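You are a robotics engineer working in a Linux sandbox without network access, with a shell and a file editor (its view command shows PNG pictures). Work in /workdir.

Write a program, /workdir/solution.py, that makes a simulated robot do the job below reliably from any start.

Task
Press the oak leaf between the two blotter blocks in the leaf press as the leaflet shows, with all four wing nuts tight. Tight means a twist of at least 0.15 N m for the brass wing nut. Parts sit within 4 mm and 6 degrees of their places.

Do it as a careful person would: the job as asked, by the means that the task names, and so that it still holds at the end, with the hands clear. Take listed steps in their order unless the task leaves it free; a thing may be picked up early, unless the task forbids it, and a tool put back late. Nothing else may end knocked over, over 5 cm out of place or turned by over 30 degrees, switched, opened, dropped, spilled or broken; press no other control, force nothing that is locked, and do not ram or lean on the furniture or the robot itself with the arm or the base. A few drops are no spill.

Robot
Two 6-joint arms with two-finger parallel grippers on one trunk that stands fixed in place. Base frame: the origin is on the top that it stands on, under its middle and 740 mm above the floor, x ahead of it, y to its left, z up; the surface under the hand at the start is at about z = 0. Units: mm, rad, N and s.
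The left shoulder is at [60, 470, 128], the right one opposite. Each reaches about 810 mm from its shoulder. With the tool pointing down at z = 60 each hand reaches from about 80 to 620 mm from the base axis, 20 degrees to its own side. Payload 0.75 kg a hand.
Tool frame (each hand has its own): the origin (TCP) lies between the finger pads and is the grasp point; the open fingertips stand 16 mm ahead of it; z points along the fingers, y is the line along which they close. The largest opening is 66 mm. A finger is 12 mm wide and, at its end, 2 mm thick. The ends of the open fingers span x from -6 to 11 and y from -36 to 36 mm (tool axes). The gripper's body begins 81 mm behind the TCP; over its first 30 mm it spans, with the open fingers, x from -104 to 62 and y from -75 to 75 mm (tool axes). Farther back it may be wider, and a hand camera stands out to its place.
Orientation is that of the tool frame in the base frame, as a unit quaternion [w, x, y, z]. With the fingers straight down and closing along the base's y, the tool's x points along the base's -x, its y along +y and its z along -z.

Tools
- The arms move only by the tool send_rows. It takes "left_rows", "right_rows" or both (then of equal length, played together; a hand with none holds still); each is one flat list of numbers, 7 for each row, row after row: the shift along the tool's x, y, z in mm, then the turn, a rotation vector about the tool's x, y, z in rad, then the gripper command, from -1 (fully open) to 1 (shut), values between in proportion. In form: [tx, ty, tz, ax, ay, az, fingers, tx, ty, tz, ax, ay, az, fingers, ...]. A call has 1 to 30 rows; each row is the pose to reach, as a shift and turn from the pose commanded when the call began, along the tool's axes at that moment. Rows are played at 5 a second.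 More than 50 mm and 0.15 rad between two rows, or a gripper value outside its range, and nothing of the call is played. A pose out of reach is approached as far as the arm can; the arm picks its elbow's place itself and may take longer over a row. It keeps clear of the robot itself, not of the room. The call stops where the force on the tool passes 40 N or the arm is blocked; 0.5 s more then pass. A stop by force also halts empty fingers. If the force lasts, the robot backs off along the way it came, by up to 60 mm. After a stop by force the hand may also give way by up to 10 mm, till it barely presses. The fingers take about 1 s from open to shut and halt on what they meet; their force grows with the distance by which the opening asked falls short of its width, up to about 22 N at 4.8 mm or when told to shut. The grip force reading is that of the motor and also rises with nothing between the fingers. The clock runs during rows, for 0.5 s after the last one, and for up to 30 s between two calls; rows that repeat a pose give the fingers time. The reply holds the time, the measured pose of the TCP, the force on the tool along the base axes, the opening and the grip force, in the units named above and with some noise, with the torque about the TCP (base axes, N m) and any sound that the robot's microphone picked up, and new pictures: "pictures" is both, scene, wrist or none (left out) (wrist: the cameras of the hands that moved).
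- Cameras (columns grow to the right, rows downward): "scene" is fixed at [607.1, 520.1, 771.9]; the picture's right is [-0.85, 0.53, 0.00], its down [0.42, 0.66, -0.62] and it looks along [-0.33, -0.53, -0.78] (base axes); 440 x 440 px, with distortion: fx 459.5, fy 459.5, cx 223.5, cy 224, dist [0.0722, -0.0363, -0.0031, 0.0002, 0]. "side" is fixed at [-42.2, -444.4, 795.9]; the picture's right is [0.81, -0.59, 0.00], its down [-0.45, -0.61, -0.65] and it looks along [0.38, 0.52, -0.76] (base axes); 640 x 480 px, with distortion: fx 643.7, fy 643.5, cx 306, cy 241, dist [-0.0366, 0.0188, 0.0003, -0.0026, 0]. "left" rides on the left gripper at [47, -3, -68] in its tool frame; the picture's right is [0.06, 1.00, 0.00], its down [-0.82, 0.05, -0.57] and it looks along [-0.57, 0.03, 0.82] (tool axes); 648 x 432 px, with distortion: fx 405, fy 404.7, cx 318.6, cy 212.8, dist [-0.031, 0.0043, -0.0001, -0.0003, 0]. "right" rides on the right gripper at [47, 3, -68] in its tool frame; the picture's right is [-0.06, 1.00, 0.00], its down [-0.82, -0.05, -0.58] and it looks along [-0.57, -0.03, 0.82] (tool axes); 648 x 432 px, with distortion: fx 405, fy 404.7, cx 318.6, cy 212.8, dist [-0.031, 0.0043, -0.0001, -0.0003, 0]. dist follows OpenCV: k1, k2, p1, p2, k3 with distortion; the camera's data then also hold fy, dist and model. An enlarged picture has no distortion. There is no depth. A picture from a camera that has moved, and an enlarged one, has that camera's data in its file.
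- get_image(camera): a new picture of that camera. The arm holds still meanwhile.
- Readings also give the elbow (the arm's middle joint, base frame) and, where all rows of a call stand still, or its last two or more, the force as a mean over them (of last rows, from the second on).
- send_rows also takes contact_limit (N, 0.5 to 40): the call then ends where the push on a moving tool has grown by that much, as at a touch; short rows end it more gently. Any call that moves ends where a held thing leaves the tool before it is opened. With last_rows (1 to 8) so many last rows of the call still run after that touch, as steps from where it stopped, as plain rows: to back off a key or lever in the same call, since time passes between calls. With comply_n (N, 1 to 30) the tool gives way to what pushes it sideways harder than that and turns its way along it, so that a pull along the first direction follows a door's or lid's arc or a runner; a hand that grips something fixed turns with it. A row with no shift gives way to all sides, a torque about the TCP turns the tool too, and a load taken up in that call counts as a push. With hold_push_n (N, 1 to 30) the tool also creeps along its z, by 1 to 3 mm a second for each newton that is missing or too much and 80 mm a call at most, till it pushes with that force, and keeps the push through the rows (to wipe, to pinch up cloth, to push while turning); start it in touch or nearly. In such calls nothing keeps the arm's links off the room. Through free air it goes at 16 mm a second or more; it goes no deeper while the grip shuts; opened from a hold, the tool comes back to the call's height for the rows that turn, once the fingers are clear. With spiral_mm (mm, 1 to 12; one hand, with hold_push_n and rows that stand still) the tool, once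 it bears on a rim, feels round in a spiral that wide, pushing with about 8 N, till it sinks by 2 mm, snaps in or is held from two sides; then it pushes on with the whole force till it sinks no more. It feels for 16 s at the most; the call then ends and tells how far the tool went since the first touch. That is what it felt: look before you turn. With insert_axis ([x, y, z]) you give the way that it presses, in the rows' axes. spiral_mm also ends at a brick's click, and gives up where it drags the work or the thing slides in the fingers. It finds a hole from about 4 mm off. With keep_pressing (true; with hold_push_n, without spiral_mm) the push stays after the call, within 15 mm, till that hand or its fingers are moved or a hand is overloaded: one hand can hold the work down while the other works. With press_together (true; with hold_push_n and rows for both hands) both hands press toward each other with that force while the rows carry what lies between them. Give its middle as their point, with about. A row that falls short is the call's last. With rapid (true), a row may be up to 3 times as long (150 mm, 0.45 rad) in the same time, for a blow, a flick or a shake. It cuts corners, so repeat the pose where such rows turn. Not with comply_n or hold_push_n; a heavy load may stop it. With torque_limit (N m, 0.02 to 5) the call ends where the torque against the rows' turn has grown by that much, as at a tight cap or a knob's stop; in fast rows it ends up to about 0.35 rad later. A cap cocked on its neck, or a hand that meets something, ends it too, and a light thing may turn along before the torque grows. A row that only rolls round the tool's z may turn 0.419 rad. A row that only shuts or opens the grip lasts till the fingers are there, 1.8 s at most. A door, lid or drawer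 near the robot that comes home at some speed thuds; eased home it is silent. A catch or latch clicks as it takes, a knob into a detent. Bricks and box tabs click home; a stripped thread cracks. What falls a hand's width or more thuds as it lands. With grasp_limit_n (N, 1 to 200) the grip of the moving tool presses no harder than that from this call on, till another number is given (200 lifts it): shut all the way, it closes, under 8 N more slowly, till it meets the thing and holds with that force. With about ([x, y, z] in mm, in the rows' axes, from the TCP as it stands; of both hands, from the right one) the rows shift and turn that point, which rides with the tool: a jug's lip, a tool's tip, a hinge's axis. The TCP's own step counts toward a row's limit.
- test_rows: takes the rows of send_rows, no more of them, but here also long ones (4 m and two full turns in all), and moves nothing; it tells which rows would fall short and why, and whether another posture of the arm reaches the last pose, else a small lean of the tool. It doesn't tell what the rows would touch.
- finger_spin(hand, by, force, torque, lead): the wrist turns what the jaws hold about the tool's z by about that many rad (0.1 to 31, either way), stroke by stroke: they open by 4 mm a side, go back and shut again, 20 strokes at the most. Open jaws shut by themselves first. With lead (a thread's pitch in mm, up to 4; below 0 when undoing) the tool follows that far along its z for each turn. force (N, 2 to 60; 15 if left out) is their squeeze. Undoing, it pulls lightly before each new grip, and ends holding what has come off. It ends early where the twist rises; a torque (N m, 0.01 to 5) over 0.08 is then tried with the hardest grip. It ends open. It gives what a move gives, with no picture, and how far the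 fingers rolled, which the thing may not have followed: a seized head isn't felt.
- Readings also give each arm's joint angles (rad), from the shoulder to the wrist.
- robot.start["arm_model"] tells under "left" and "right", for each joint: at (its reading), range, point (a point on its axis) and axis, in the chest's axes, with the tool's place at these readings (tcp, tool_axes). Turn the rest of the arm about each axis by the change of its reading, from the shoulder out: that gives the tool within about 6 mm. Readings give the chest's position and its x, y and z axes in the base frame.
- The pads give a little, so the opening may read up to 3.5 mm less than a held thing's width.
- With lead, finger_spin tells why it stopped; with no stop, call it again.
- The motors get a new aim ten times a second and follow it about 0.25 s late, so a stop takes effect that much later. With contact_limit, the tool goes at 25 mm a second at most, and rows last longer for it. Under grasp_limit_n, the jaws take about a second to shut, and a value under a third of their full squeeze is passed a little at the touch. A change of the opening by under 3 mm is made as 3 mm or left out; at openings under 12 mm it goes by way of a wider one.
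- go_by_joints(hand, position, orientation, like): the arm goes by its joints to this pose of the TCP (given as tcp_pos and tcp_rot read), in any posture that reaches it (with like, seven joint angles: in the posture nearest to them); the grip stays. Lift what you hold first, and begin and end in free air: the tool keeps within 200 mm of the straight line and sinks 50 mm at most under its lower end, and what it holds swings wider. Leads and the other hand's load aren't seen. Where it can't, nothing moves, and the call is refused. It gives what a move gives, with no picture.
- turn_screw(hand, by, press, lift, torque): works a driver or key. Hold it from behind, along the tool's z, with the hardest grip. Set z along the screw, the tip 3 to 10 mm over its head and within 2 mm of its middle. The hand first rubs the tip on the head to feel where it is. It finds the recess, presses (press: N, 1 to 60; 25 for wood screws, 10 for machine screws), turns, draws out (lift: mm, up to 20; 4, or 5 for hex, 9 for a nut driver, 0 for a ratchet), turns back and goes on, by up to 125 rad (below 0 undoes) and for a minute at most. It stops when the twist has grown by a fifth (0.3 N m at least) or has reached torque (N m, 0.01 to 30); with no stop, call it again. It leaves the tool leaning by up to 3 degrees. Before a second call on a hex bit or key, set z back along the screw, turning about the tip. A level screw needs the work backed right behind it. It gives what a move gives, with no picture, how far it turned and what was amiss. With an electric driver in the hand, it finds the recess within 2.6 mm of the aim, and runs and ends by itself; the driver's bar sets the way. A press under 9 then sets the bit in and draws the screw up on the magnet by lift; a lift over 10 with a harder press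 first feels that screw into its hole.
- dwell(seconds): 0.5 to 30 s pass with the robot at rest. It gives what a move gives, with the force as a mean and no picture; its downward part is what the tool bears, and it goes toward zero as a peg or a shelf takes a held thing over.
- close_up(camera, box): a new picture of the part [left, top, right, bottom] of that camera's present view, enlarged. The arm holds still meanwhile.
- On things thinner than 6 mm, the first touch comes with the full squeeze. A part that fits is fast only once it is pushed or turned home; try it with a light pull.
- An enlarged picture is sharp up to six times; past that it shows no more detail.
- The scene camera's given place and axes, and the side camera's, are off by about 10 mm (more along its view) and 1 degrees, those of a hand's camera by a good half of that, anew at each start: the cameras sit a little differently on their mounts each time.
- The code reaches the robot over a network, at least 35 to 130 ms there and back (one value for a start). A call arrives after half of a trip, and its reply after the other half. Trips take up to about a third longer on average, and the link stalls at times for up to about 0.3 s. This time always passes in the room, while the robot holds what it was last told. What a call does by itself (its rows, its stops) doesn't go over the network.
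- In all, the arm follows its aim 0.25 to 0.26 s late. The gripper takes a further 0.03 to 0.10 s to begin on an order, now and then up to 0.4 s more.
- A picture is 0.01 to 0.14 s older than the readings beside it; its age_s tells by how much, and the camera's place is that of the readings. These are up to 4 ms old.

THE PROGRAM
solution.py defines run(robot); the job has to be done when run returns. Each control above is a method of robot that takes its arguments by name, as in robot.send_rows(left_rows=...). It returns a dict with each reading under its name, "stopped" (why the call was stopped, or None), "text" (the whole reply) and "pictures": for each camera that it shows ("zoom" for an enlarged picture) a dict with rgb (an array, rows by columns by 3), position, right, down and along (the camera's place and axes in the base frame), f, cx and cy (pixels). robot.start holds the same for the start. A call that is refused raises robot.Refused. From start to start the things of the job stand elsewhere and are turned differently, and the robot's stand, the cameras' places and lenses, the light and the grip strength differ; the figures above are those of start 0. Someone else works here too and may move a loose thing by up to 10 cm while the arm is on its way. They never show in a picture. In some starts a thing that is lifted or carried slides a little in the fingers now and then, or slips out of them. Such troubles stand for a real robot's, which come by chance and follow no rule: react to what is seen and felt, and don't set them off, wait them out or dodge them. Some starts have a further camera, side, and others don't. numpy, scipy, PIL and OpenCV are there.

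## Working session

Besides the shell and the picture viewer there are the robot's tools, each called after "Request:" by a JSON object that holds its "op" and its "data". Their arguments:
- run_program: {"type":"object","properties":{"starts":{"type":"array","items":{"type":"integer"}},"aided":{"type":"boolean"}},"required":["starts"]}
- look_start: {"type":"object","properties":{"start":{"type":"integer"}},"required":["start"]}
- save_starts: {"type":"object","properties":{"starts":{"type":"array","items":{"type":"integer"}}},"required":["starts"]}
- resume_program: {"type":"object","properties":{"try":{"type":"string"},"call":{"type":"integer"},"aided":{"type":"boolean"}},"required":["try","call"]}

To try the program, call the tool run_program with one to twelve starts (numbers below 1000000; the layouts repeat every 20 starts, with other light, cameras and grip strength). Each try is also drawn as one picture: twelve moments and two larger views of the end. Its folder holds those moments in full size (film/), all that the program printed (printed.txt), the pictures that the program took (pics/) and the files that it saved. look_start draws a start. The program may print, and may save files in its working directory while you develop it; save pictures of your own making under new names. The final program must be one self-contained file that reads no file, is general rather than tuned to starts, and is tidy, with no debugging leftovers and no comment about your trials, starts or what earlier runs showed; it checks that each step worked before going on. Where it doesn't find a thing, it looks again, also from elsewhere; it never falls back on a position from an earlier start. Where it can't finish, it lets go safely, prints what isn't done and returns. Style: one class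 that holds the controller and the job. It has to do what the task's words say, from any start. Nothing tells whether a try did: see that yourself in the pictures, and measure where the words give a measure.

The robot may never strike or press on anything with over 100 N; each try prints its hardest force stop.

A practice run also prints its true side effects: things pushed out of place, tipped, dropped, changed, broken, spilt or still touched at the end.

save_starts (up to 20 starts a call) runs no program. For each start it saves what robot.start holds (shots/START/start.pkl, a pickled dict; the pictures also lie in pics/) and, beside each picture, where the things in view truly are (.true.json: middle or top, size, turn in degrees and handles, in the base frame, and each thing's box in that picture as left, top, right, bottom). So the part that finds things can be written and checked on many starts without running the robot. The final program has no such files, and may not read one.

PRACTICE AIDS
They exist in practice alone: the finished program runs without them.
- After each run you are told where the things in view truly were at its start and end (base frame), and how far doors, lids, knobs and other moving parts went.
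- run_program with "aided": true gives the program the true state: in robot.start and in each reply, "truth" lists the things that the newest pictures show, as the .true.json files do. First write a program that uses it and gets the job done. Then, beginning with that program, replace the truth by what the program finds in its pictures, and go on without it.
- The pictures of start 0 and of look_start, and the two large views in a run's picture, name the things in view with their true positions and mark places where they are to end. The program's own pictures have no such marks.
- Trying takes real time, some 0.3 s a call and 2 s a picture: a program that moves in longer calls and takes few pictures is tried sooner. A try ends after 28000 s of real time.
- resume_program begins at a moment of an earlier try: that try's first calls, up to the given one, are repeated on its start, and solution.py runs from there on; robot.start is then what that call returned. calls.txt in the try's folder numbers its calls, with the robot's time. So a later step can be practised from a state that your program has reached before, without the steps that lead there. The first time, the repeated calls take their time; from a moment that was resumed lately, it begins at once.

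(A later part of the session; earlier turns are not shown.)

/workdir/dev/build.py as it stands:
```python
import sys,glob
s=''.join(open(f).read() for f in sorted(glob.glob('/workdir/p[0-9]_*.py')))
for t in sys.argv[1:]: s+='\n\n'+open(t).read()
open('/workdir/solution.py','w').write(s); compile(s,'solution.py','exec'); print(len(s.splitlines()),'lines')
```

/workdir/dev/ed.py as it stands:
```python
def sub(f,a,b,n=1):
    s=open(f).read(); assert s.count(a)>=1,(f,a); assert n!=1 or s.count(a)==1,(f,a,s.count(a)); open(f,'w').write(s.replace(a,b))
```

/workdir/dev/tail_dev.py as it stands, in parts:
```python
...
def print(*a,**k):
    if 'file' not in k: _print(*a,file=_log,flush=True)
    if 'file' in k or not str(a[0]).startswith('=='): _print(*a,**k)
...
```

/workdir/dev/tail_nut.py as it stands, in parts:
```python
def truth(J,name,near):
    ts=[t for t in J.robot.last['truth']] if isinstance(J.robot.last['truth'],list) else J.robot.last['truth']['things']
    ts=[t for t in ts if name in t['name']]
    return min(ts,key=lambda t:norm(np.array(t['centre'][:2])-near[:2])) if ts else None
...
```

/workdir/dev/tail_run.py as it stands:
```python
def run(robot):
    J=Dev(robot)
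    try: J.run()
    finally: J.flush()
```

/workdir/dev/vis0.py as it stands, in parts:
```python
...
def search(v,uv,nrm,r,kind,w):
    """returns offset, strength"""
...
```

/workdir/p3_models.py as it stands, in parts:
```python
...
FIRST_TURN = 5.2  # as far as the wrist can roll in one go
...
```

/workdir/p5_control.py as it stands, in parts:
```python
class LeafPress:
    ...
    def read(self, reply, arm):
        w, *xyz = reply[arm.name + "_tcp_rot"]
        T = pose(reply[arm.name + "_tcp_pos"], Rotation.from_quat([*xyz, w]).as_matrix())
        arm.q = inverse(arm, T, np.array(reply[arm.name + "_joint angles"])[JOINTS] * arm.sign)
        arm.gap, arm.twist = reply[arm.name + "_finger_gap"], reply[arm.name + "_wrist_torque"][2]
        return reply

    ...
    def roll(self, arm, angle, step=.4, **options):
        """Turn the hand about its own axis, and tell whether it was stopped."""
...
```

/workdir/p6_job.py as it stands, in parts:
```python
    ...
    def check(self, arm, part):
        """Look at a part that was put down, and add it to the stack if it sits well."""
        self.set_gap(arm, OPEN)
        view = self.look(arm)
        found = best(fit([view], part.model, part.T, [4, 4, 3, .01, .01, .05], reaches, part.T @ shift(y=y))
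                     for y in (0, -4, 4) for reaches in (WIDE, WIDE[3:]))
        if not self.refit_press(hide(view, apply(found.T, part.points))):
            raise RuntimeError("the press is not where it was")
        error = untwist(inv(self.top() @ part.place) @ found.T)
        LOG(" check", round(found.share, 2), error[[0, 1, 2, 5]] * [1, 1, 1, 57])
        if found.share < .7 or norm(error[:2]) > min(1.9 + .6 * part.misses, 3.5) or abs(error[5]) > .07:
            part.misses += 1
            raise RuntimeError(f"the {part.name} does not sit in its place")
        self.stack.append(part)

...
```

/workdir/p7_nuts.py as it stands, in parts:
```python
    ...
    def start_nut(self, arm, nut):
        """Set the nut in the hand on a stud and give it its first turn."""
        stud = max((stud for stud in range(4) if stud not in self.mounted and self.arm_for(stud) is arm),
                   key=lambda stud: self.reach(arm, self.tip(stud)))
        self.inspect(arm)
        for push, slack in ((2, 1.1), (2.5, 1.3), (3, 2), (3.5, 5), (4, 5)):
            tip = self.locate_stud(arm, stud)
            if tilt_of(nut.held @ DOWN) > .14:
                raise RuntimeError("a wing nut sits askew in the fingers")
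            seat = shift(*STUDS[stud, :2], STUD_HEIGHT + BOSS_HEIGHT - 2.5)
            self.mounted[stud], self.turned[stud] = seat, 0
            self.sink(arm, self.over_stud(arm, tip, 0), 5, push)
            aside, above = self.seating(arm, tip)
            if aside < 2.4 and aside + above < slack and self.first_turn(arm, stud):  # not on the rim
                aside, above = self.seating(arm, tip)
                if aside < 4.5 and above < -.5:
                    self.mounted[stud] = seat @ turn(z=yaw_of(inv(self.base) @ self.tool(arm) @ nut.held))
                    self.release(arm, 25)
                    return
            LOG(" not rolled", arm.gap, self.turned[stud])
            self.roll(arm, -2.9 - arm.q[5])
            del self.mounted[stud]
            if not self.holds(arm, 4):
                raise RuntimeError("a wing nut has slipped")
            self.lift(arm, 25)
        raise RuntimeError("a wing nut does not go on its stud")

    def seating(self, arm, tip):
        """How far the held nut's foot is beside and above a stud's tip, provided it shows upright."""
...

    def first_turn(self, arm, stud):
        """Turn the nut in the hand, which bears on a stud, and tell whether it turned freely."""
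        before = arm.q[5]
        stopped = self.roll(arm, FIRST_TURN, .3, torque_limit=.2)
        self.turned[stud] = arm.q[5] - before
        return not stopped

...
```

```bash
cd /workdir/dev && python3 creep.py 075_start206 075_start201 075_start209 | grep -v -E "nan  nan \|  nan  nan \|  nan  nan \|  nan  nan"
```

```text
075_start206 1268
add_part  ['low   50 n  2 base 245.0  -1.0   31  |  0.3  0.5 |  nan  nan |  0.0  0.0 |  nan  nan
add_part  ['lea   83 n  0 base 245.0  -1.0   31  |  0.5  0.9 | -0.4 -0.3 |  nan  nan |  nan  nan
add_part  ['upp  107 n 19 base 245.0  -1.0   31  |  0.5  0.9 | -0.6 -0.3 |  0.2  0.6 |  nan  nan
add_part  ['top  139 n 39 base 245.0  -1.0   31  |  0.5  0.9 | -0.6 -0.3 | -0.6  1.0 |  0.5  0.9
find_nuts []     178 n  2 base 245.0  -1.0   31  |  0.5  0.9 | -0.6 -0.3 | -0.3  1.4 |  0.5  0.9
add_nut   []     180 n 27 base 245.0  -1.0   31  |  0.5  0.9 | -0.6 -0.3 | -0.3  1.4 |  0.5  0.9
add_nut   []     207 n 33 base 246.0  -1.0   31  |  0.5  0.4 | -0.6 -0.6 | -0.4  0.9 |  0.5  0.6
run_down  [3]    240 n 75 base 247.0  -1.0   31  |  0.4 -1.4 | -0.6 -1.5 | -0.9 -0.7 |  0.4 -0.4
add_nut   []     315 n 26 base 247.0  -1.0   31  |  0.3 -1.4 | -1.2 -1.2 | -1.4 -0.3 | -0.5 -0.9
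add_nut   []     341 n 30 base 247.0  -1.0   31  |  0.3 -1.4 | -1.2 -1.2 | -1.4 -0.3 | -0.5 -0.9
run_down  [0]    371 n 76 base 247.0  -2.0   31  |  0.7 -0.8 | -0.7 -1.5 | -0.7 -0.7 |  0.5 -0.7
add_nut   []     447 n 29 base 247.0  -2.0   31  |  0.9 -0.5 | -0.3 -1.6 | -0.5 -0.9 |  0.9 -0.5
add_nut   []     476 n 29 base 247.0  -1.0   30  |  0.7 -0.7 | -0.4 -1.9 | -0.6 -1.1 |  0.7 -0.7
run_down  [1]    505 n 76 base 247.0  -1.0   30  |  0.4 -1.4 | -0.6 -2.3 | -0.9 -1.5 |  0.4 -1.4
add_nut   []     581 n 54 base 246.0  -2.0   30  |  0.5 -1.4 | -0.4 -2.1 | -0.6 -1.3 |  0.5 -1.4
run_down  [2]    635 n 83 base 246.0  -2.0   30  |  1.2 -1.9 |  0.4 -2.4 |  0.3 -1.5 |  1.2 -1.9
tighten   []     718 n 38 base 247.0  -2.0   30  |  1.0 -1.7 |  0.3 -2.0 |  0.1 -1.2 |  1.0 -1.7
tighten   []     756 n 38 base 247.0  -2.0   30  |  0.5 -1.1 | -0.3 -1.6 | -0.5 -0.9 |  0.5 -1.1
tighten   []     794 n 37 base 246.0  -1.0   30  |  1.2 -0.9 |  0.0 -2.0 | -0.2 -1.3 |  1.2 -0.9
tighten   []     831 n 38 base 247.0  -1.0   30  |  1.0 -1.7 | -0.2 -2.9 | -0.4 -2.1 |  1.0 -1.7
tighten   []     869 n 39 base 246.0  -1.0   30  |  0.8 -1.6 | -0.6 -2.5 | -0.8 -1.6 |  0.5 -1.4
tighten   []     908 n 47 base 246.0  -1.0   30  |  0.8 -1.6 | -0.6 -2.3 | -0.8 -1.3 |  0.4 -1.4
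tighten   []     955 n 42 base 246.0  -2.0   30  |  0.5 -1.1 | -0.6 -2.2 | -0.8 -1.4 |  0.5 -1.1
tighten   []     997 n 54 base 246.0  -1.0   30  |  0.7 -0.8 | -0.4 -1.9 | -0.7 -1.1 |  0.4 -0.6
tighten   []    1051 n 24 base 246.0  -1.0   30  |  0.4 -1.4 | -0.8 -2.6 | -1.0 -1.7 | -0.5 -0.9
tighten   []    1075 n 41 base 246.0  -1.0   30  |  0.4 -1.4 | -0.8 -2.6 | -0.9 -1.5 | -0.5 -0.9
tighten   []    1116 n 26 base 246.0  -1.0   30  |  0.4 -1.4 | -0.8 -2.5 | -0.9 -1.0 | -0.5 -0.9
tighten   []    1142 n 38 base 246.0  -1.0   30  |  0.4 -1.4 | -0.8 -2.5 | -1.5 -1.4 | -0.5 -0.9
tighten   []    1180 n 26 base 246.0  -1.0   30  |  0.4 -1.4 | -0.8 -2.5 | -1.0 -1.7 | -0.2 -1.0
tighten   []    1206 n 29 base 246.0  -1.0   30  |  0.4 -1.4 | -0.8 -2.5 | -1.0 -1.7 | -0.0 -1.1
tighten   []    1235 n 33 base 246.0  -1.0   30  |  0.4 -1.4 | -0.8 -2.5 | -1.3 -1.6 | -0.5 -0.9
075_start201 1725
add_part  ['low   53 n  2 base 247.0  94.0  -55  | -1.1 -0.2 |  nan  nan | -0.6 -0.8 |  nan  nan
add_part  ['lea   86 n  0 base 247.0  94.0  -55  | -1.4 -0.2 |  1.1 -0.1 |  nan  nan |  nan  nan
add_part  ['upp  112 n  0 base 247.0  94.0  -55  | -1.4 -0.2 |  1.3 -0.9 |  nan  nan |  nan  nan
add_part  ['upp  136 n  0 base 247.0  94.0  -55  | -1.4 -0.2 |  1.2 -2.0 |  nan  nan |  nan  nan
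add_part  ['upp  164 n  0 base 247.0  94.0  -55  | -1.4 -0.2 |  1.2 -2.0 |  nan  nan |  nan  nan
add_part  ['upp  172 n 11 base 247.0  94.0  -55  | -1.4 -0.2 |  1.2 -2.0 | -0.4  0.3 |  nan  nan
add_part  ['top  202 n 41 base 247.0  94.0  -55  | -1.4 -0.2 |  1.3 -1.8 | -0.7  0.8 |  0.6  0.8
find_nuts []     243 n  2 base 247.0  94.0  -55  | -1.4 -0.2 |  1.7 -1.2 | -0.2  1.4 |  0.6  0.8
add_nut   []     245 n 34 base 247.0  94.0  -55  | -1.5 -0.1 |  1.7 -1.2 | -0.4  1.5 |  0.6  0.8
run_down  [1]    279 n102 base 247.0  94.0  -55  | -2.2  0.3 |  1.6 -1.1 | -1.1  2.0 |  0.5  1.1
add_nut   []     381 n 23 base 247.0  94.0  -55  | -2.2  0.3 |  0.9 -0.6 | -1.1  2.0 |  0.3  2.2
add_nut   []     404 n 31 base 247.0  94.0  -55  | -2.1  0.5 |  1.1 -0.8 | -1.0  2.1 |  0.5  2.1
run_down  [2]    435 n 92 base 248.0  94.0  -55  | -2.0  0.7 |  1.7 -1.3 | -0.8  2.3 |  0.8  1.2
add_nut   []     527 n 31 base 248.0  94.0  -55  | -2.2  0.3 |  1.7 -1.2 | -1.1  2.0 |  0.6  0.8
add_nut   []     558 n 45 base 247.0  94.0  -55  | -2.1  0.5 |  1.5 -1.3 | -1.4  1.8 |  0.2  0.6
run_down  [0]    603 n 96 base 248.0  94.0  -55  | -1.8  0.9 |  0.5 -1.4 | -3.2  0.7 | -1.2  0.1
add_nut   []     699 n 27 base 248.0  94.0  -55  | -2.2  0.3 |  0.3 -1.6 | -3.6  0.1 | -1.4 -0.2
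find_nuts []     726 n  4 base 248.0  94.0  -55  | -2.2  0.3 |  0.3 -1.6 | -3.6  0.1 | -1.4 -0.2
add_nut   []     730 n 21 base 248.0  94.0  -55  | -2.2  0.3 |  0.3 -1.6 | -3.6  0.1 | -1.9  0.1
add_nut   []     751 n 34 base 248.0  94.0  -55  | -2.2  0.3 |  0.4 -1.6 | -3.3  0.5 | -1.9  0.2
add_nut   []     785 n 38 base 247.0  94.0  -55  | -2.1  0.5 |  0.6 -1.5 | -2.9  1.1 | -1.3 -0.1
run_down  [3]    823 n 83 base 248.0  94.0  -55  | -2.0  0.6 |  0.7 -1.4 | -2.9  1.1 | -1.3  1.0
tighten   []     906 n 37 base 248.0  94.0  -55  | -2.0  0.4 |  0.6 -1.7 | -2.7  1.4 | -0.9  1.9
tighten   []     943 n 35 base 248.0  94.0  -55  | -0.8  0.6 |  1.2 -2.1 | -2.5  1.7 | -0.2  1.4
tighten   []     978 n 41 base 248.0  94.0  -56  | -1.2  0.5 |  1.0 -2.0 | -2.5  1.7 | -0.4  1.5
tighten   []    1019 n 41 base 248.0  94.0  -56  | -2.0  0.6 |  0.5 -1.6 | -2.5  1.7 | -1.0  1.9
tighten   []    1060 n 45 base 248.0  94.0  -56  | -1.7  1.1 |  0.8 -1.8 | -2.5  1.7 | -0.5  1.6
tighten   []    1105 n 45 base 248.0  96.0  -55  | -1.7  0.5 |  0.7 -1.8 | -2.4  1.3 | -0.5  1.0
tighten   []    1150 n 38 base 248.0  95.0  -56  | -1.7 -0.0 |  1.0 -2.0 | -2.5  0.5 | -0.8  0.6
tighten   []    1188 n 39 base 247.0  96.0  -55  | -1.9  0.5 |  1.1 -1.7 | -2.7  1.1 | -0.7  0.9
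tighten   []    1227 n 27 base 248.0  96.0  -56  | -1.0  0.3 |  1.5 -1.6 | -1.9  0.8 | -0.5  1.1
tighten   []    1254 n 24 base 248.0  96.0  -56  | -1.4 -0.3 |  1.2 -2.1 | -2.2  0.3 | -0.8  0.6
tighten   []    1278 n 39 base 248.0  96.0  -56  | -1.6 -0.1 |  1.1 -2.0 | -2.5  0.5 | -0.8  0.6
tighten   []    1317 n 30 base 248.0  97.0  -56  | -2.1  0.5 |  0.6 -1.8 | -2.8  1.1 | -0.7  0.8
tighten   []    1347 n 25 base 248.0  97.0  -57  | -1.7  1.1 |  0.6 -1.3 | -2.5  1.7 | -0.3  1.4
tighten   []    1372 n 51 base 249.0  97.0  -57  | -1.4  0.6 |  1.1 -1.5 | -2.6  1.5 | -0.4  1.2
tighten   []    1423 n 48 base 249.0  97.0  -57  | -0.8  0.5 |  1.6 -1.6 | -2.5  1.6 | -0.3  1.4
tighten   []    1471 n 44 base 249.0  97.0  -57  | -0.8  0.5 |  1.5 -1.8 | -2.5  1.6 | -0.3  1.4
tighten   []    1515 n 33 base 250.0  97.0  -58  | -1.5  0.5 |  1.1 -1.5 | -2.7  1.3 | -0.5  1.0
tighten   []    1548 n 23 base 249.0  97.0  -58  | -1.9  0.3 |  0.8 -1.6 | -2.9  1.0 | -0.7  0.8
tighten   []    1571 n 31 base 249.0  97.0  -58  | -1.0  0.6 |  1.6 -1.3 | -2.5  1.6 | -0.3  1.4
tighten   []    1602 n 42 base 250.0  97.0  -58  | -1.8  0.8 |  0.8 -1.1 | -2.6  1.5 | -0.5  1.2
tighten   []    1644 n 21 base 250.0  97.0  -58  | -2.2  0.2 |  0.4 -1.7 | -2.5  1.6 | -0.8  0.5
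tighten   []    1665 n 27 base 250.0  97.0  -58  | -2.2  0.2 |  0.4 -1.7 | -2.5  1.6 | -0.8  0.5
tighten   []    1692 n 33 base 249.0  96.0  -59  | -1.7  0.3 |  0.9 -1.7 | -2.3  1.4 | -0.7  0.8
075_start209 1379
add_part  ['low   55 n  2 base 255.0  85.0  -90  | -0.5  0.1 |  nan  nan |  0.0  1.0 |  nan  nan
add_part  ['lea   88 n  0 base 255.0  85.0  -90  | -1.0  0.0 |  0.3 -0.2 |  nan  nan |  nan  nan
add_part  ['upp  112 n 11 base 255.0  85.0  -90  | -1.0  0.0 |  0.1 -0.0 | -0.9 -0.2 |  nan  nan
add_part  ['top  136 n 30 base 255.0  85.0  -90  | -1.0  0.0 |  0.1 -0.0 | -1.0  0.0 |  nan  nan
add_part  ['top  166 n 26 base 255.0  85.0  -90  | -1.0  0.0 |  0.1 -0.0 | -1.0  0.5 |  nan  nan
add_part  ['top  192 n  9 base 255.0  85.0  -90  | -1.0  0.0 |  0.1 -0.0 | -1.0  1.0 |  nan  nan
add_part  ['top  201 n 34 base 255.0  85.0  -90  | -1.0  0.0 |  0.1 -0.0 | -1.0  1.0 |  0.0  0.0
find_nuts []     235 n  2 base 255.0  85.0  -90  | -1.0  0.0 |  0.1 -0.0 | -1.0  1.0 |  0.0  0.0
add_nut   []     237 n 20 base 255.0  85.0  -90  | -1.0  0.0 |  0.1 -0.0 | -1.0  1.0 |  0.0  0.0
add_nut   []     257 n 36 base 255.0  85.0  -90  | -1.0  0.0 |  0.1 -0.0 | -1.0  1.0 |  0.0  0.0
run_down  [3]    293 n 90 base 255.0  85.0  -90  | -1.0  0.5 |  0.7 -0.0 | -1.0  1.0 |  0.5  0.1
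add_nut   []     383 n 37 base 255.0  85.0  -90  | -1.0  1.0 |  1.1  0.8 | -1.0  1.0 |  1.0  1.0
run_down  [2]    420 n 99 base 255.0  85.0  -90  | -1.0  1.0 |  0.4  1.0 | -1.0  1.9 |  0.3  1.0
add_nut   []     519 n 32 base 255.0  86.0  -90  | -0.8  1.0 |  0.3  1.0 | -0.8  2.0 |  0.2  1.0
run_down  [1]    551 n 90 base 255.0  86.0  -90  | -0.5  1.0 |  1.1  1.0 | -0.5  2.0 |  1.0  1.8
add_nut   []     641 n 22 base 255.0  86.0  -90  | -1.0  1.0 |  1.1  1.0 | -1.0  2.0 |  1.0  2.0
find_nuts []     663 n  4 base 255.0  86.0  -90  | -1.0  1.0 |  1.1  1.0 | -1.0  2.0 |  1.0  2.0
add_nut   []     667 n 29 base 255.0  86.0  -90  | -1.0  1.0 |  1.1  1.0 | -1.0  2.0 |  1.0  2.0
find_nuts []     696 n  4 base 255.0  86.0  -90  | -1.0  1.0 |  1.1  1.0 | -1.0  2.0 |  1.0  2.0
add_nut   []     700 n 22 base 255.0  86.0  -90  | -1.0  1.0 |  1.1  1.0 | -1.0  2.0 |  1.0  2.0
add_nut   []     722 n 38 base 255.0  86.0  -90  | -0.8  1.0 |  1.1  1.0 | -0.8  2.0 |  1.0  2.0
run_down  [0]    760 n 89 base 255.0  86.0  -90  |  0.0  1.0 |  1.1  1.0 |  0.0  2.0 |  1.0  2.0
tighten   []     849 n 42 base 256.0  85.0  -90  | -0.3  0.6 |  0.8  0.6 | -0.3  1.6 |  0.7  1.6
tighten   []     891 n 39 base 256.0  85.0  -90  | -1.0  0.0 |  0.1 -0.0 | -1.0  1.0 |  0.0  1.0
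tighten   []     930 n 44 base 256.0  86.0  -90  | -0.6  0.0 |  0.5 -0.0 | -0.6  1.0 |  0.4  1.0
tighten   []     974 n 42 base 256.0  86.0  -90  |  0.0  0.0 |  1.1 -0.0 |  0.0  1.0 |  1.0  1.0
tighten   []    1016 n 46 base 256.0  86.0  -90  | -0.3  0.0 |  1.1 -0.0 | -0.3  1.0 |  1.0  1.0
tighten   []    1062 n 44 base 255.0  85.0  -91  | -0.4 -0.5 |  0.1 -0.5 | -0.4 -0.2 |  0.1 -0.1
tighten   []    1106 n 37 base 255.0  84.0  -91  |  0.2 -0.7 | -0.9 -0.9 |  0.2 -1.0 | -0.8 -1.0
tighten   []    1143 n 49 base 255.0  85.0  -91  |  0.6  0.0 | -0.5 -0.0 |  0.6 -1.0 | -0.4 -1.0
tighten   []    1192 n 28 base 255.0  85.0  -91  |  0.0  0.0 | -1.1 -0.2 |  0.0 -1.0 | -1.0 -1.0
tighten   []    1220 n 29 base 255.0  85.0  -91  |  0.0  0.0 | -1.1 -0.4 |  0.0 -1.0 | -1.0 -1.0
tighten   []    1249 n 31 base 255.0  85.0  -91  |  0.3  0.0 | -1.1  0.1 |  0.0 -1.0 | -1.0 -1.0
tighten   []    1280 n 32 base 255.0  85.0  -91  |  1.0  0.0 | -1.1  0.1 |  0.3 -1.0 | -1.0 -1.0
tighten   []    1312 n 20 base 255.0  85.0  -91  |  1.0  0.0 | -1.1  0.1 |  1.0 -1.0 | -1.0 -1.0
tighten   []    1332 n 47 base 255.0  85.0  -91  |  1.0  0.0 | -1.1  0.1 |  1.0 -1.0 | -1.0 -1.0
```

```bash
cd /workdir/dev && cat > creep4.py <<'E'
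from creep import *
run=sys.argv[1]; a,b=map(int,sys.argv[2:4])
T={int(m[0]):m[1] for m in re.findall(r'## (\d+) (.*)',open('/workdir/runs/%s/texts.txt'%run).read())}
last=None
for l in open('/workdir/runs/%s/truth.txt'%run):
    n,t,k,th=json.loads(l)
    if a<=n<=b:
        s=' '.join('%s(%d %d %d|%d)'%(x[0][0],*x[1:5]) for x in sorted(th,key=lambda x:(x[0]!='base',x[3])))
        print(n,t,T[n][:60],s if s!=last else ''); last=s
E
python3 creep4.py 075_start206 222 262; awk '/call 207/{p=1} /call 315/{p=0} p' ../runs/075_start206/log.txt | head -24
```

```text
222 398.1 get_image {'camera': 'left'} []  b(245 -1 40|31) b(245 0 33|-149) l(249 1 39|-149) b(244 0 44|-149) p(245 0 72|-149)
223 400.1 send_rows {} [3]  
224 400.1 get_image {'camera': 'left'} []  
225 402.1 send_rows {} [2]  
226 403.4 send_rows {} [3]  
227 404.2 send_rows {} [1]  
228 405.3 send_rows {} [2]  
229 406.2 send_rows {} [1]  
230 407.2 send_rows {} [2]  
231 408.1 send_rows {} [1]  
232 409.1 send_rows {} [2]  
233 411.6 send_rows {} [9]  b(246 -1 40|31) b(247 -1 33|-149) l(250 0 39|-149) b(245 -2 44|-149) p(246 -1 72|-149)
234 411.6 get_image {'camera': 'left'} []  
235 416.6 send_rows {'torque_limit': 0.2} [18]  b(246 -1 40|31) b(247 -2 33|-150) l(251 0 39|-149) b(246 -2 44|-149) p(247 -1 72|-149)
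236 416.6 get_image {'camera': 'left'} []  
237 418.3 send_rows {'grasp_limit_n': 200} [2]  
238 419.6 send_rows {'grasp_limit_n': 200} [2]  
239 420.8 send_rows {} [3]  
240 421.9 send_rows {} [2]  
241 429.0 send_rows {} [30]  
242 435.7 send_rows {} [30]  
243 436.7 send_rows {} [2]  
244 436.7 get_image {'camera': 'left'} []  
245 438.2 send_rows {} [2]  
246 439.7 send_rows {} [4]  
247 440.6 send_rows {} [1]  
248 441.6 send_rows {} [2]  
249 442.5 send_rows {} [1]  
250 443.6 send_rows {} [2]  
251 443.6 get_image {'camera': 'left'} []  
252 445.5 send_rows {} [2]  
253 449.4 send_rows {'torque_limit': 0.15} [16]  
254 450.3 send_rows {} [1]  
255 451.8 send_rows {} [2]  
256 454.1 send_rows {} [8]  
257 454.1 get_image {'camera': 'left'} []  
258 456.0 send_rows {} [2]  
259 459.1 send_rows {'torque_limit': 0.15} [12]  
260 460.1 send_rows {} [1]  
261 461.6 send_rows {} [2]  
262 463.8 send_rows {} [8]  
== add_nut [] call 207 t 368 real 470 cpu 53
nut [ 321.53   47.62   74.   -133.64    0.  ]
  nut? 0.95 0.98 [323.61  45.54  72.67  45.95   0.83]
 pick left True False [324.33  44.85  87.67   0.   180.  ] 35.8
 at [-0.09 -0.09  0.3 ]
 gap 35.3 35.8
 held wing nut 0.91 [ 0.23 -0.21  0.62  0.76 -0.33 -0.13] 35.3
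 held wing nut 0.98 [ 0.02 -0.01 -0.04  0.12  0.13  0.17] 35.3
 press 0.63 33 [-1.05 -1.85  0.    0.1 ]
 held wing nut 0.95 [-0.01 -0.13  0.19  0.13  0.07  0.06] 35.3
 press 0.69 51 [0.51 0.72 0.   0.04]
 stud 3 0.98 [-0.18 -2.12  0.11]
 hover [ 0.14 -0.08 -5.38  0.39  0.55  0.  ]
 sunk [ 0.35 -0.66  1.34  0.15  0.14  0.03]
 held wing nut 0.91 [-0.03  1.52 -0.71  0.26  0.13  4.  ] 35.3
 sits [ 0.66  1.21 -2.01] 1
 held wing nut 0.94 [-0.   -0.1   0.56 -0.29  0.13  0.08] 35.3
 sits [ 1.94  0.52 -3.05] 1
== run_down [3] call 240 t 422 real 532 cpu 57
  see 0.9 [-1.54 -1.38 -0.62 -0.76 -0.09 -0.03] high 4.38 turned 5.19
  see 0.94 [ 0.09  0.04  0.   -0.74 -0.06 -0.07] high 4.38 turned 5.19
  turn 4.24 20.2 None 0.06
  see 0.92 [ 0.56 -0.56  0.35  0.4   0.38  0.33] high 4.05 turned 9.43
  turn 3.14 20.2 None 0.04
```

```bash
cd /workdir && cat > dev/lay2.py <<'E'
import sys,re,glob,numpy as np
np.set_printoptions(precision=2,suppress=True,linewidth=180)
f=lambda s:np.array(s.split(),float)
R={}
for d in sorted(sum((glob.glob('/workdir/runs/'+a+'/log.txt') for a in sys.argv[1:]),[])):
    L=open(d).read(); m=re.search(r'misfit \S+ \d+ \[(.*?)\]',L)
    if not m: continue
    yaw=np.radians(f(m[1])[3])
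    for m in re.finditer(r" held (lower blotter|leaf|upper blotter) .*\n press (\S+) (\d+) \[(.*?)\]\n put \[(.*?)\]\n press (\S+) (\d+) \[(.*?)\]\n check (\S+) \[(.*?)\]",L):
        pre,put,post,chk=f(m[4]),f(m[5]),f(m[8]),f(m[10])
        R.setdefault(m[1],[]).append([np.cos(yaw),int(m[3]),*pre[:2],*put[:3],*post[:2],*chk[:2]])
for k,v in R.items():
    v=np.array(v); print(k,len(v)); print(' rms',np.sqrt((v**2).mean(0))); print(' mean',v.mean(0))
    n=np.hypot(v[:,-2],v[:,-1]); print(' check pct',np.percentile(n,[25,50,75,85,95]), 'corr post/chk',np.corrcoef(v[:,7],v[:,9])[0,1].round(2),np.corrcoef(v[:,8],v[:,10])[0,1].round(2),'put/chk',np.corrcoef(v[:,4],v[:,9])[0,1].round(2),np.corrcoef(v[:,5],v[:,10])[0,1].round(2))
    s=np.sign(v[:,0])[:,None]; print(' signed mean',(v*s).mean(0))
E
python3 dev/lay2.py '06[6-9]_*' '07*'
```

```text
lower blotter 60
 rms [ 0.86 70.06  1.14  0.35  0.36  0.33  0.85  0.43  0.31  0.64  0.39]
 mean [ 0.04 68.98 -0.01 -0.06  0.   -0.05 -0.56 -0.03  0.03  0.14 -0.09]
 check pct [0.33 0.51 0.8  0.96 1.51] corr post/chk -0.34 0.08 put/chk 0.74 0.79
 signed mean [ 0.81 -2.22 -0.88 -0.09 -0.08 -0.05  0.01  0.24 -0.   -0.06  0.01]
leaf 63
 rms [ 0.86 85.08  0.68  0.25  0.31  0.35  0.99  0.36  0.24  1.    0.55]
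 mean [ 0.02 83.87  0.09  0.   -0.02 -0.03  0.3   0.1  -0.01  0.17 -0.04]
 check pct [0.38 0.69 0.88 1.01 1.51] corr post/chk -0.05 0.07 put/chk 0.27 0.5
 signed mean [ 0.81 -3.27  0.12 -0.04 -0.   -0.04 -0.03  0.06 -0.01 -0.04 -0.09]
upper blotter 62
 rms [ 0.86 72.68  0.82  0.34  0.32  0.39  1.1   0.41  0.23  0.56  0.4 ]
 mean [-0.02 72.1  -0.15 -0.03 -0.04 -0.09 -0.74  0.05  0.01  0.26 -0.12]
 check pct [0.34 0.51 0.77 0.91 1.42] corr post/chk 0.08 -0.13 put/chk 0.75 0.85
 signed mean [ 0.81 -5.77 -0.39  0.02  0.03 -0.01  0.2   0.2   0.02  0.05 -0.02]
```

```bash
cd /workdir && for f in runs/07[2-8]_*/log.txt; do awk -v f=${f:5:12} '/ sunk /{s=$0} /held wing/{h=$0} / sits /{x=$0; hs=h} /not rolled/{print f, "|", x, "|", $0; n=2; next} n==2{print "      next:", $0; n=0}' $f; done | cut -c1-140; grep -c " stud [0-9]" runs/07[2-8]_*/log.txt | awk -F: '{s+=$2} END{print s}'
```

```text
072_start154 |  sits [ 2.23 -2.08  0.99] 1 |  not rolled 35.3 0
      next:  held wing nut 0.92 [ 0.02 -0.03  0.27  0.42  0.52  0.17] 35.3
072_start174 |  sits [ 0.99 -1.05  0.63] 3 |  not rolled 35.3 0
      next: Trying again: a wing nut has slipped
072_start177 |  sits [1.7  0.85 0.98] 0 |  not rolled 35.1 0
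      next:  held wing nut 0.99 [ 0.03 -1.11 -1.85  2.37 -0.88  0.41] 35.1
072_start177 |  sits [0.53 1.79 0.2 ] 1 |  not rolled 35.1 0
      next:  held wing nut 1.0 [-0.08 -1.28 -0.72 -0.91  0.33 -8.44] 35.1
075_start200 |  sits [0.44 1.47 0.74] 2 |  not rolled 35.2 0
      next:  held wing nut 0.98 [ 0.03 -0.29 -0.34 -0.53  0.12 -0.25] 35.2
075_start200 |  sits [ 0.37  1.13 -0.05] 2 |  not rolled 35.2 0
      next:  held wing nut 0.99 [-0.03 -1.54 -0.85 -1.94  0.02 -7.39] 35.1
075_start203 |  sits [-1.01  3.13  0.31] 2 |  not rolled 35.2 0
      next:  held wing nut 0.96 [-0.   -0.1   0.31 -0.82  0.14 -0.32] 35.2
075_start206 |  sits [0.86 1.12 0.01] 1 |  not rolled 35.3 0
      next:  held wing nut 0.97 [ 0.1  -1.72 -0.84 -1.37 -0.86 -7.04] 34.9
078_start261 |  sits [ 0.16 -2.06  2.06] 1 |  not rolled 35.2 0
      next:  held wing nut 1.0 [ 0.02  0.05  0.09  0.69 -0.3  -0.11] 35.2
078_start265 |  sits [ 0.13 -1.58 -0.23] 2 |  not rolled 35.1 0
      next:  held wing nut 0.97 [ 0.04 -0.08  0.16  0.15  0.16  0.1 ] 35.1
078_start267 |  sits [-0.62  0.92  0.85] 3 |  not rolled 35.2 0
      next:  held wing nut 0.92 [  0.11   0.72  -0.94  -1.21  -2.82 -15.3 ] 34.0
078_start269 |  sits [ 0.67 -0.77  0.3 ] 1 |  not rolled 35.3 0
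      next:  held wing nut 0.97 [ -0.04   1.34  -1.11   0.68  -0.06 -11.01] 34.6
078_start270 |  sits [-0.87  1.48  0.82] 1 |  not rolled 35.2 0
      next:  held wing nut 0.98 [ 0.2   0.6  -0.37  2.81 -2.23 -4.7 ] 35.2
078_start275 |  sits [0.53 2.37 0.19] 2 |  not rolled 35.2 0
      next:  held wing nut 0.98 [-0.06 -0.43 -0.67 -0.71  0.07 -0.13] 35.2
078_start275 |  sits [-0.27  1.54  0.06] 3 |  not rolled 35.2 0
      next:  held wing nut 0.98 [-0.01 -0.58 -0.04 -4.64 -0.14 -0.01] 35.2
078_start276 |  sits [ 1.4   0.26 -0.34] 1 |  not rolled 35.3 5.194277288145759
      next:  held wing nut 0.98 [ 0.   -0.27  0.08  0.43 -0.1  -0.53] 35.2
078_start276 |  sits [ 0.79 -0.55  0.35] 2 |  not rolled 35.3 0
      next:  held wing nut 0.99 [-0.01 -0.23 -0.48  0.87 -0.04 -0.31] 35.2
160
```

```bash
cd /workdir && python3 - <<'E'
import sys; sys.path.insert(0,'dev')
from ed import sub
sub('p7_nuts.py','''            aside, above = self.seating(arm, tip)
            if aside < 2.4 and aside + above < slack and self.first_turn(arm, stud):  # not on the rim
''','''            self.turn_on(arm, stud, .3)  # this lets a nut drop in that has caught on the stud's rim
            aside, above = self.seating(arm, tip)
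            if aside < 2.4 and aside + above < slack and self.turn_on(arm, stud, FIRST_TURN - .3):
''')
sub('p7_nuts.py','''    def first_turn(self, arm, stud):''','''    def turn_on(self, arm, stud, angle):''')
sub('p7_nuts.py','''        stopped = self.roll(arm, FIRST_TURN, .3, torque_limit=.2)
        self.turned[stud] = arm.q[5] - before''','''        stopped = self.roll(arm, angle, .3, torque_limit=.2)
        self.turned[stud] += arm.q[5] - before''')
sub('p6_job.py','min(1.9 + .6 * part.misses, 3.5)','min(1.5 + .6 * part.misses, 3.5)')
E
python3 dev/build.py dev/tail_dev.py dev/tail_run.py
```

```text
1934 lines
```

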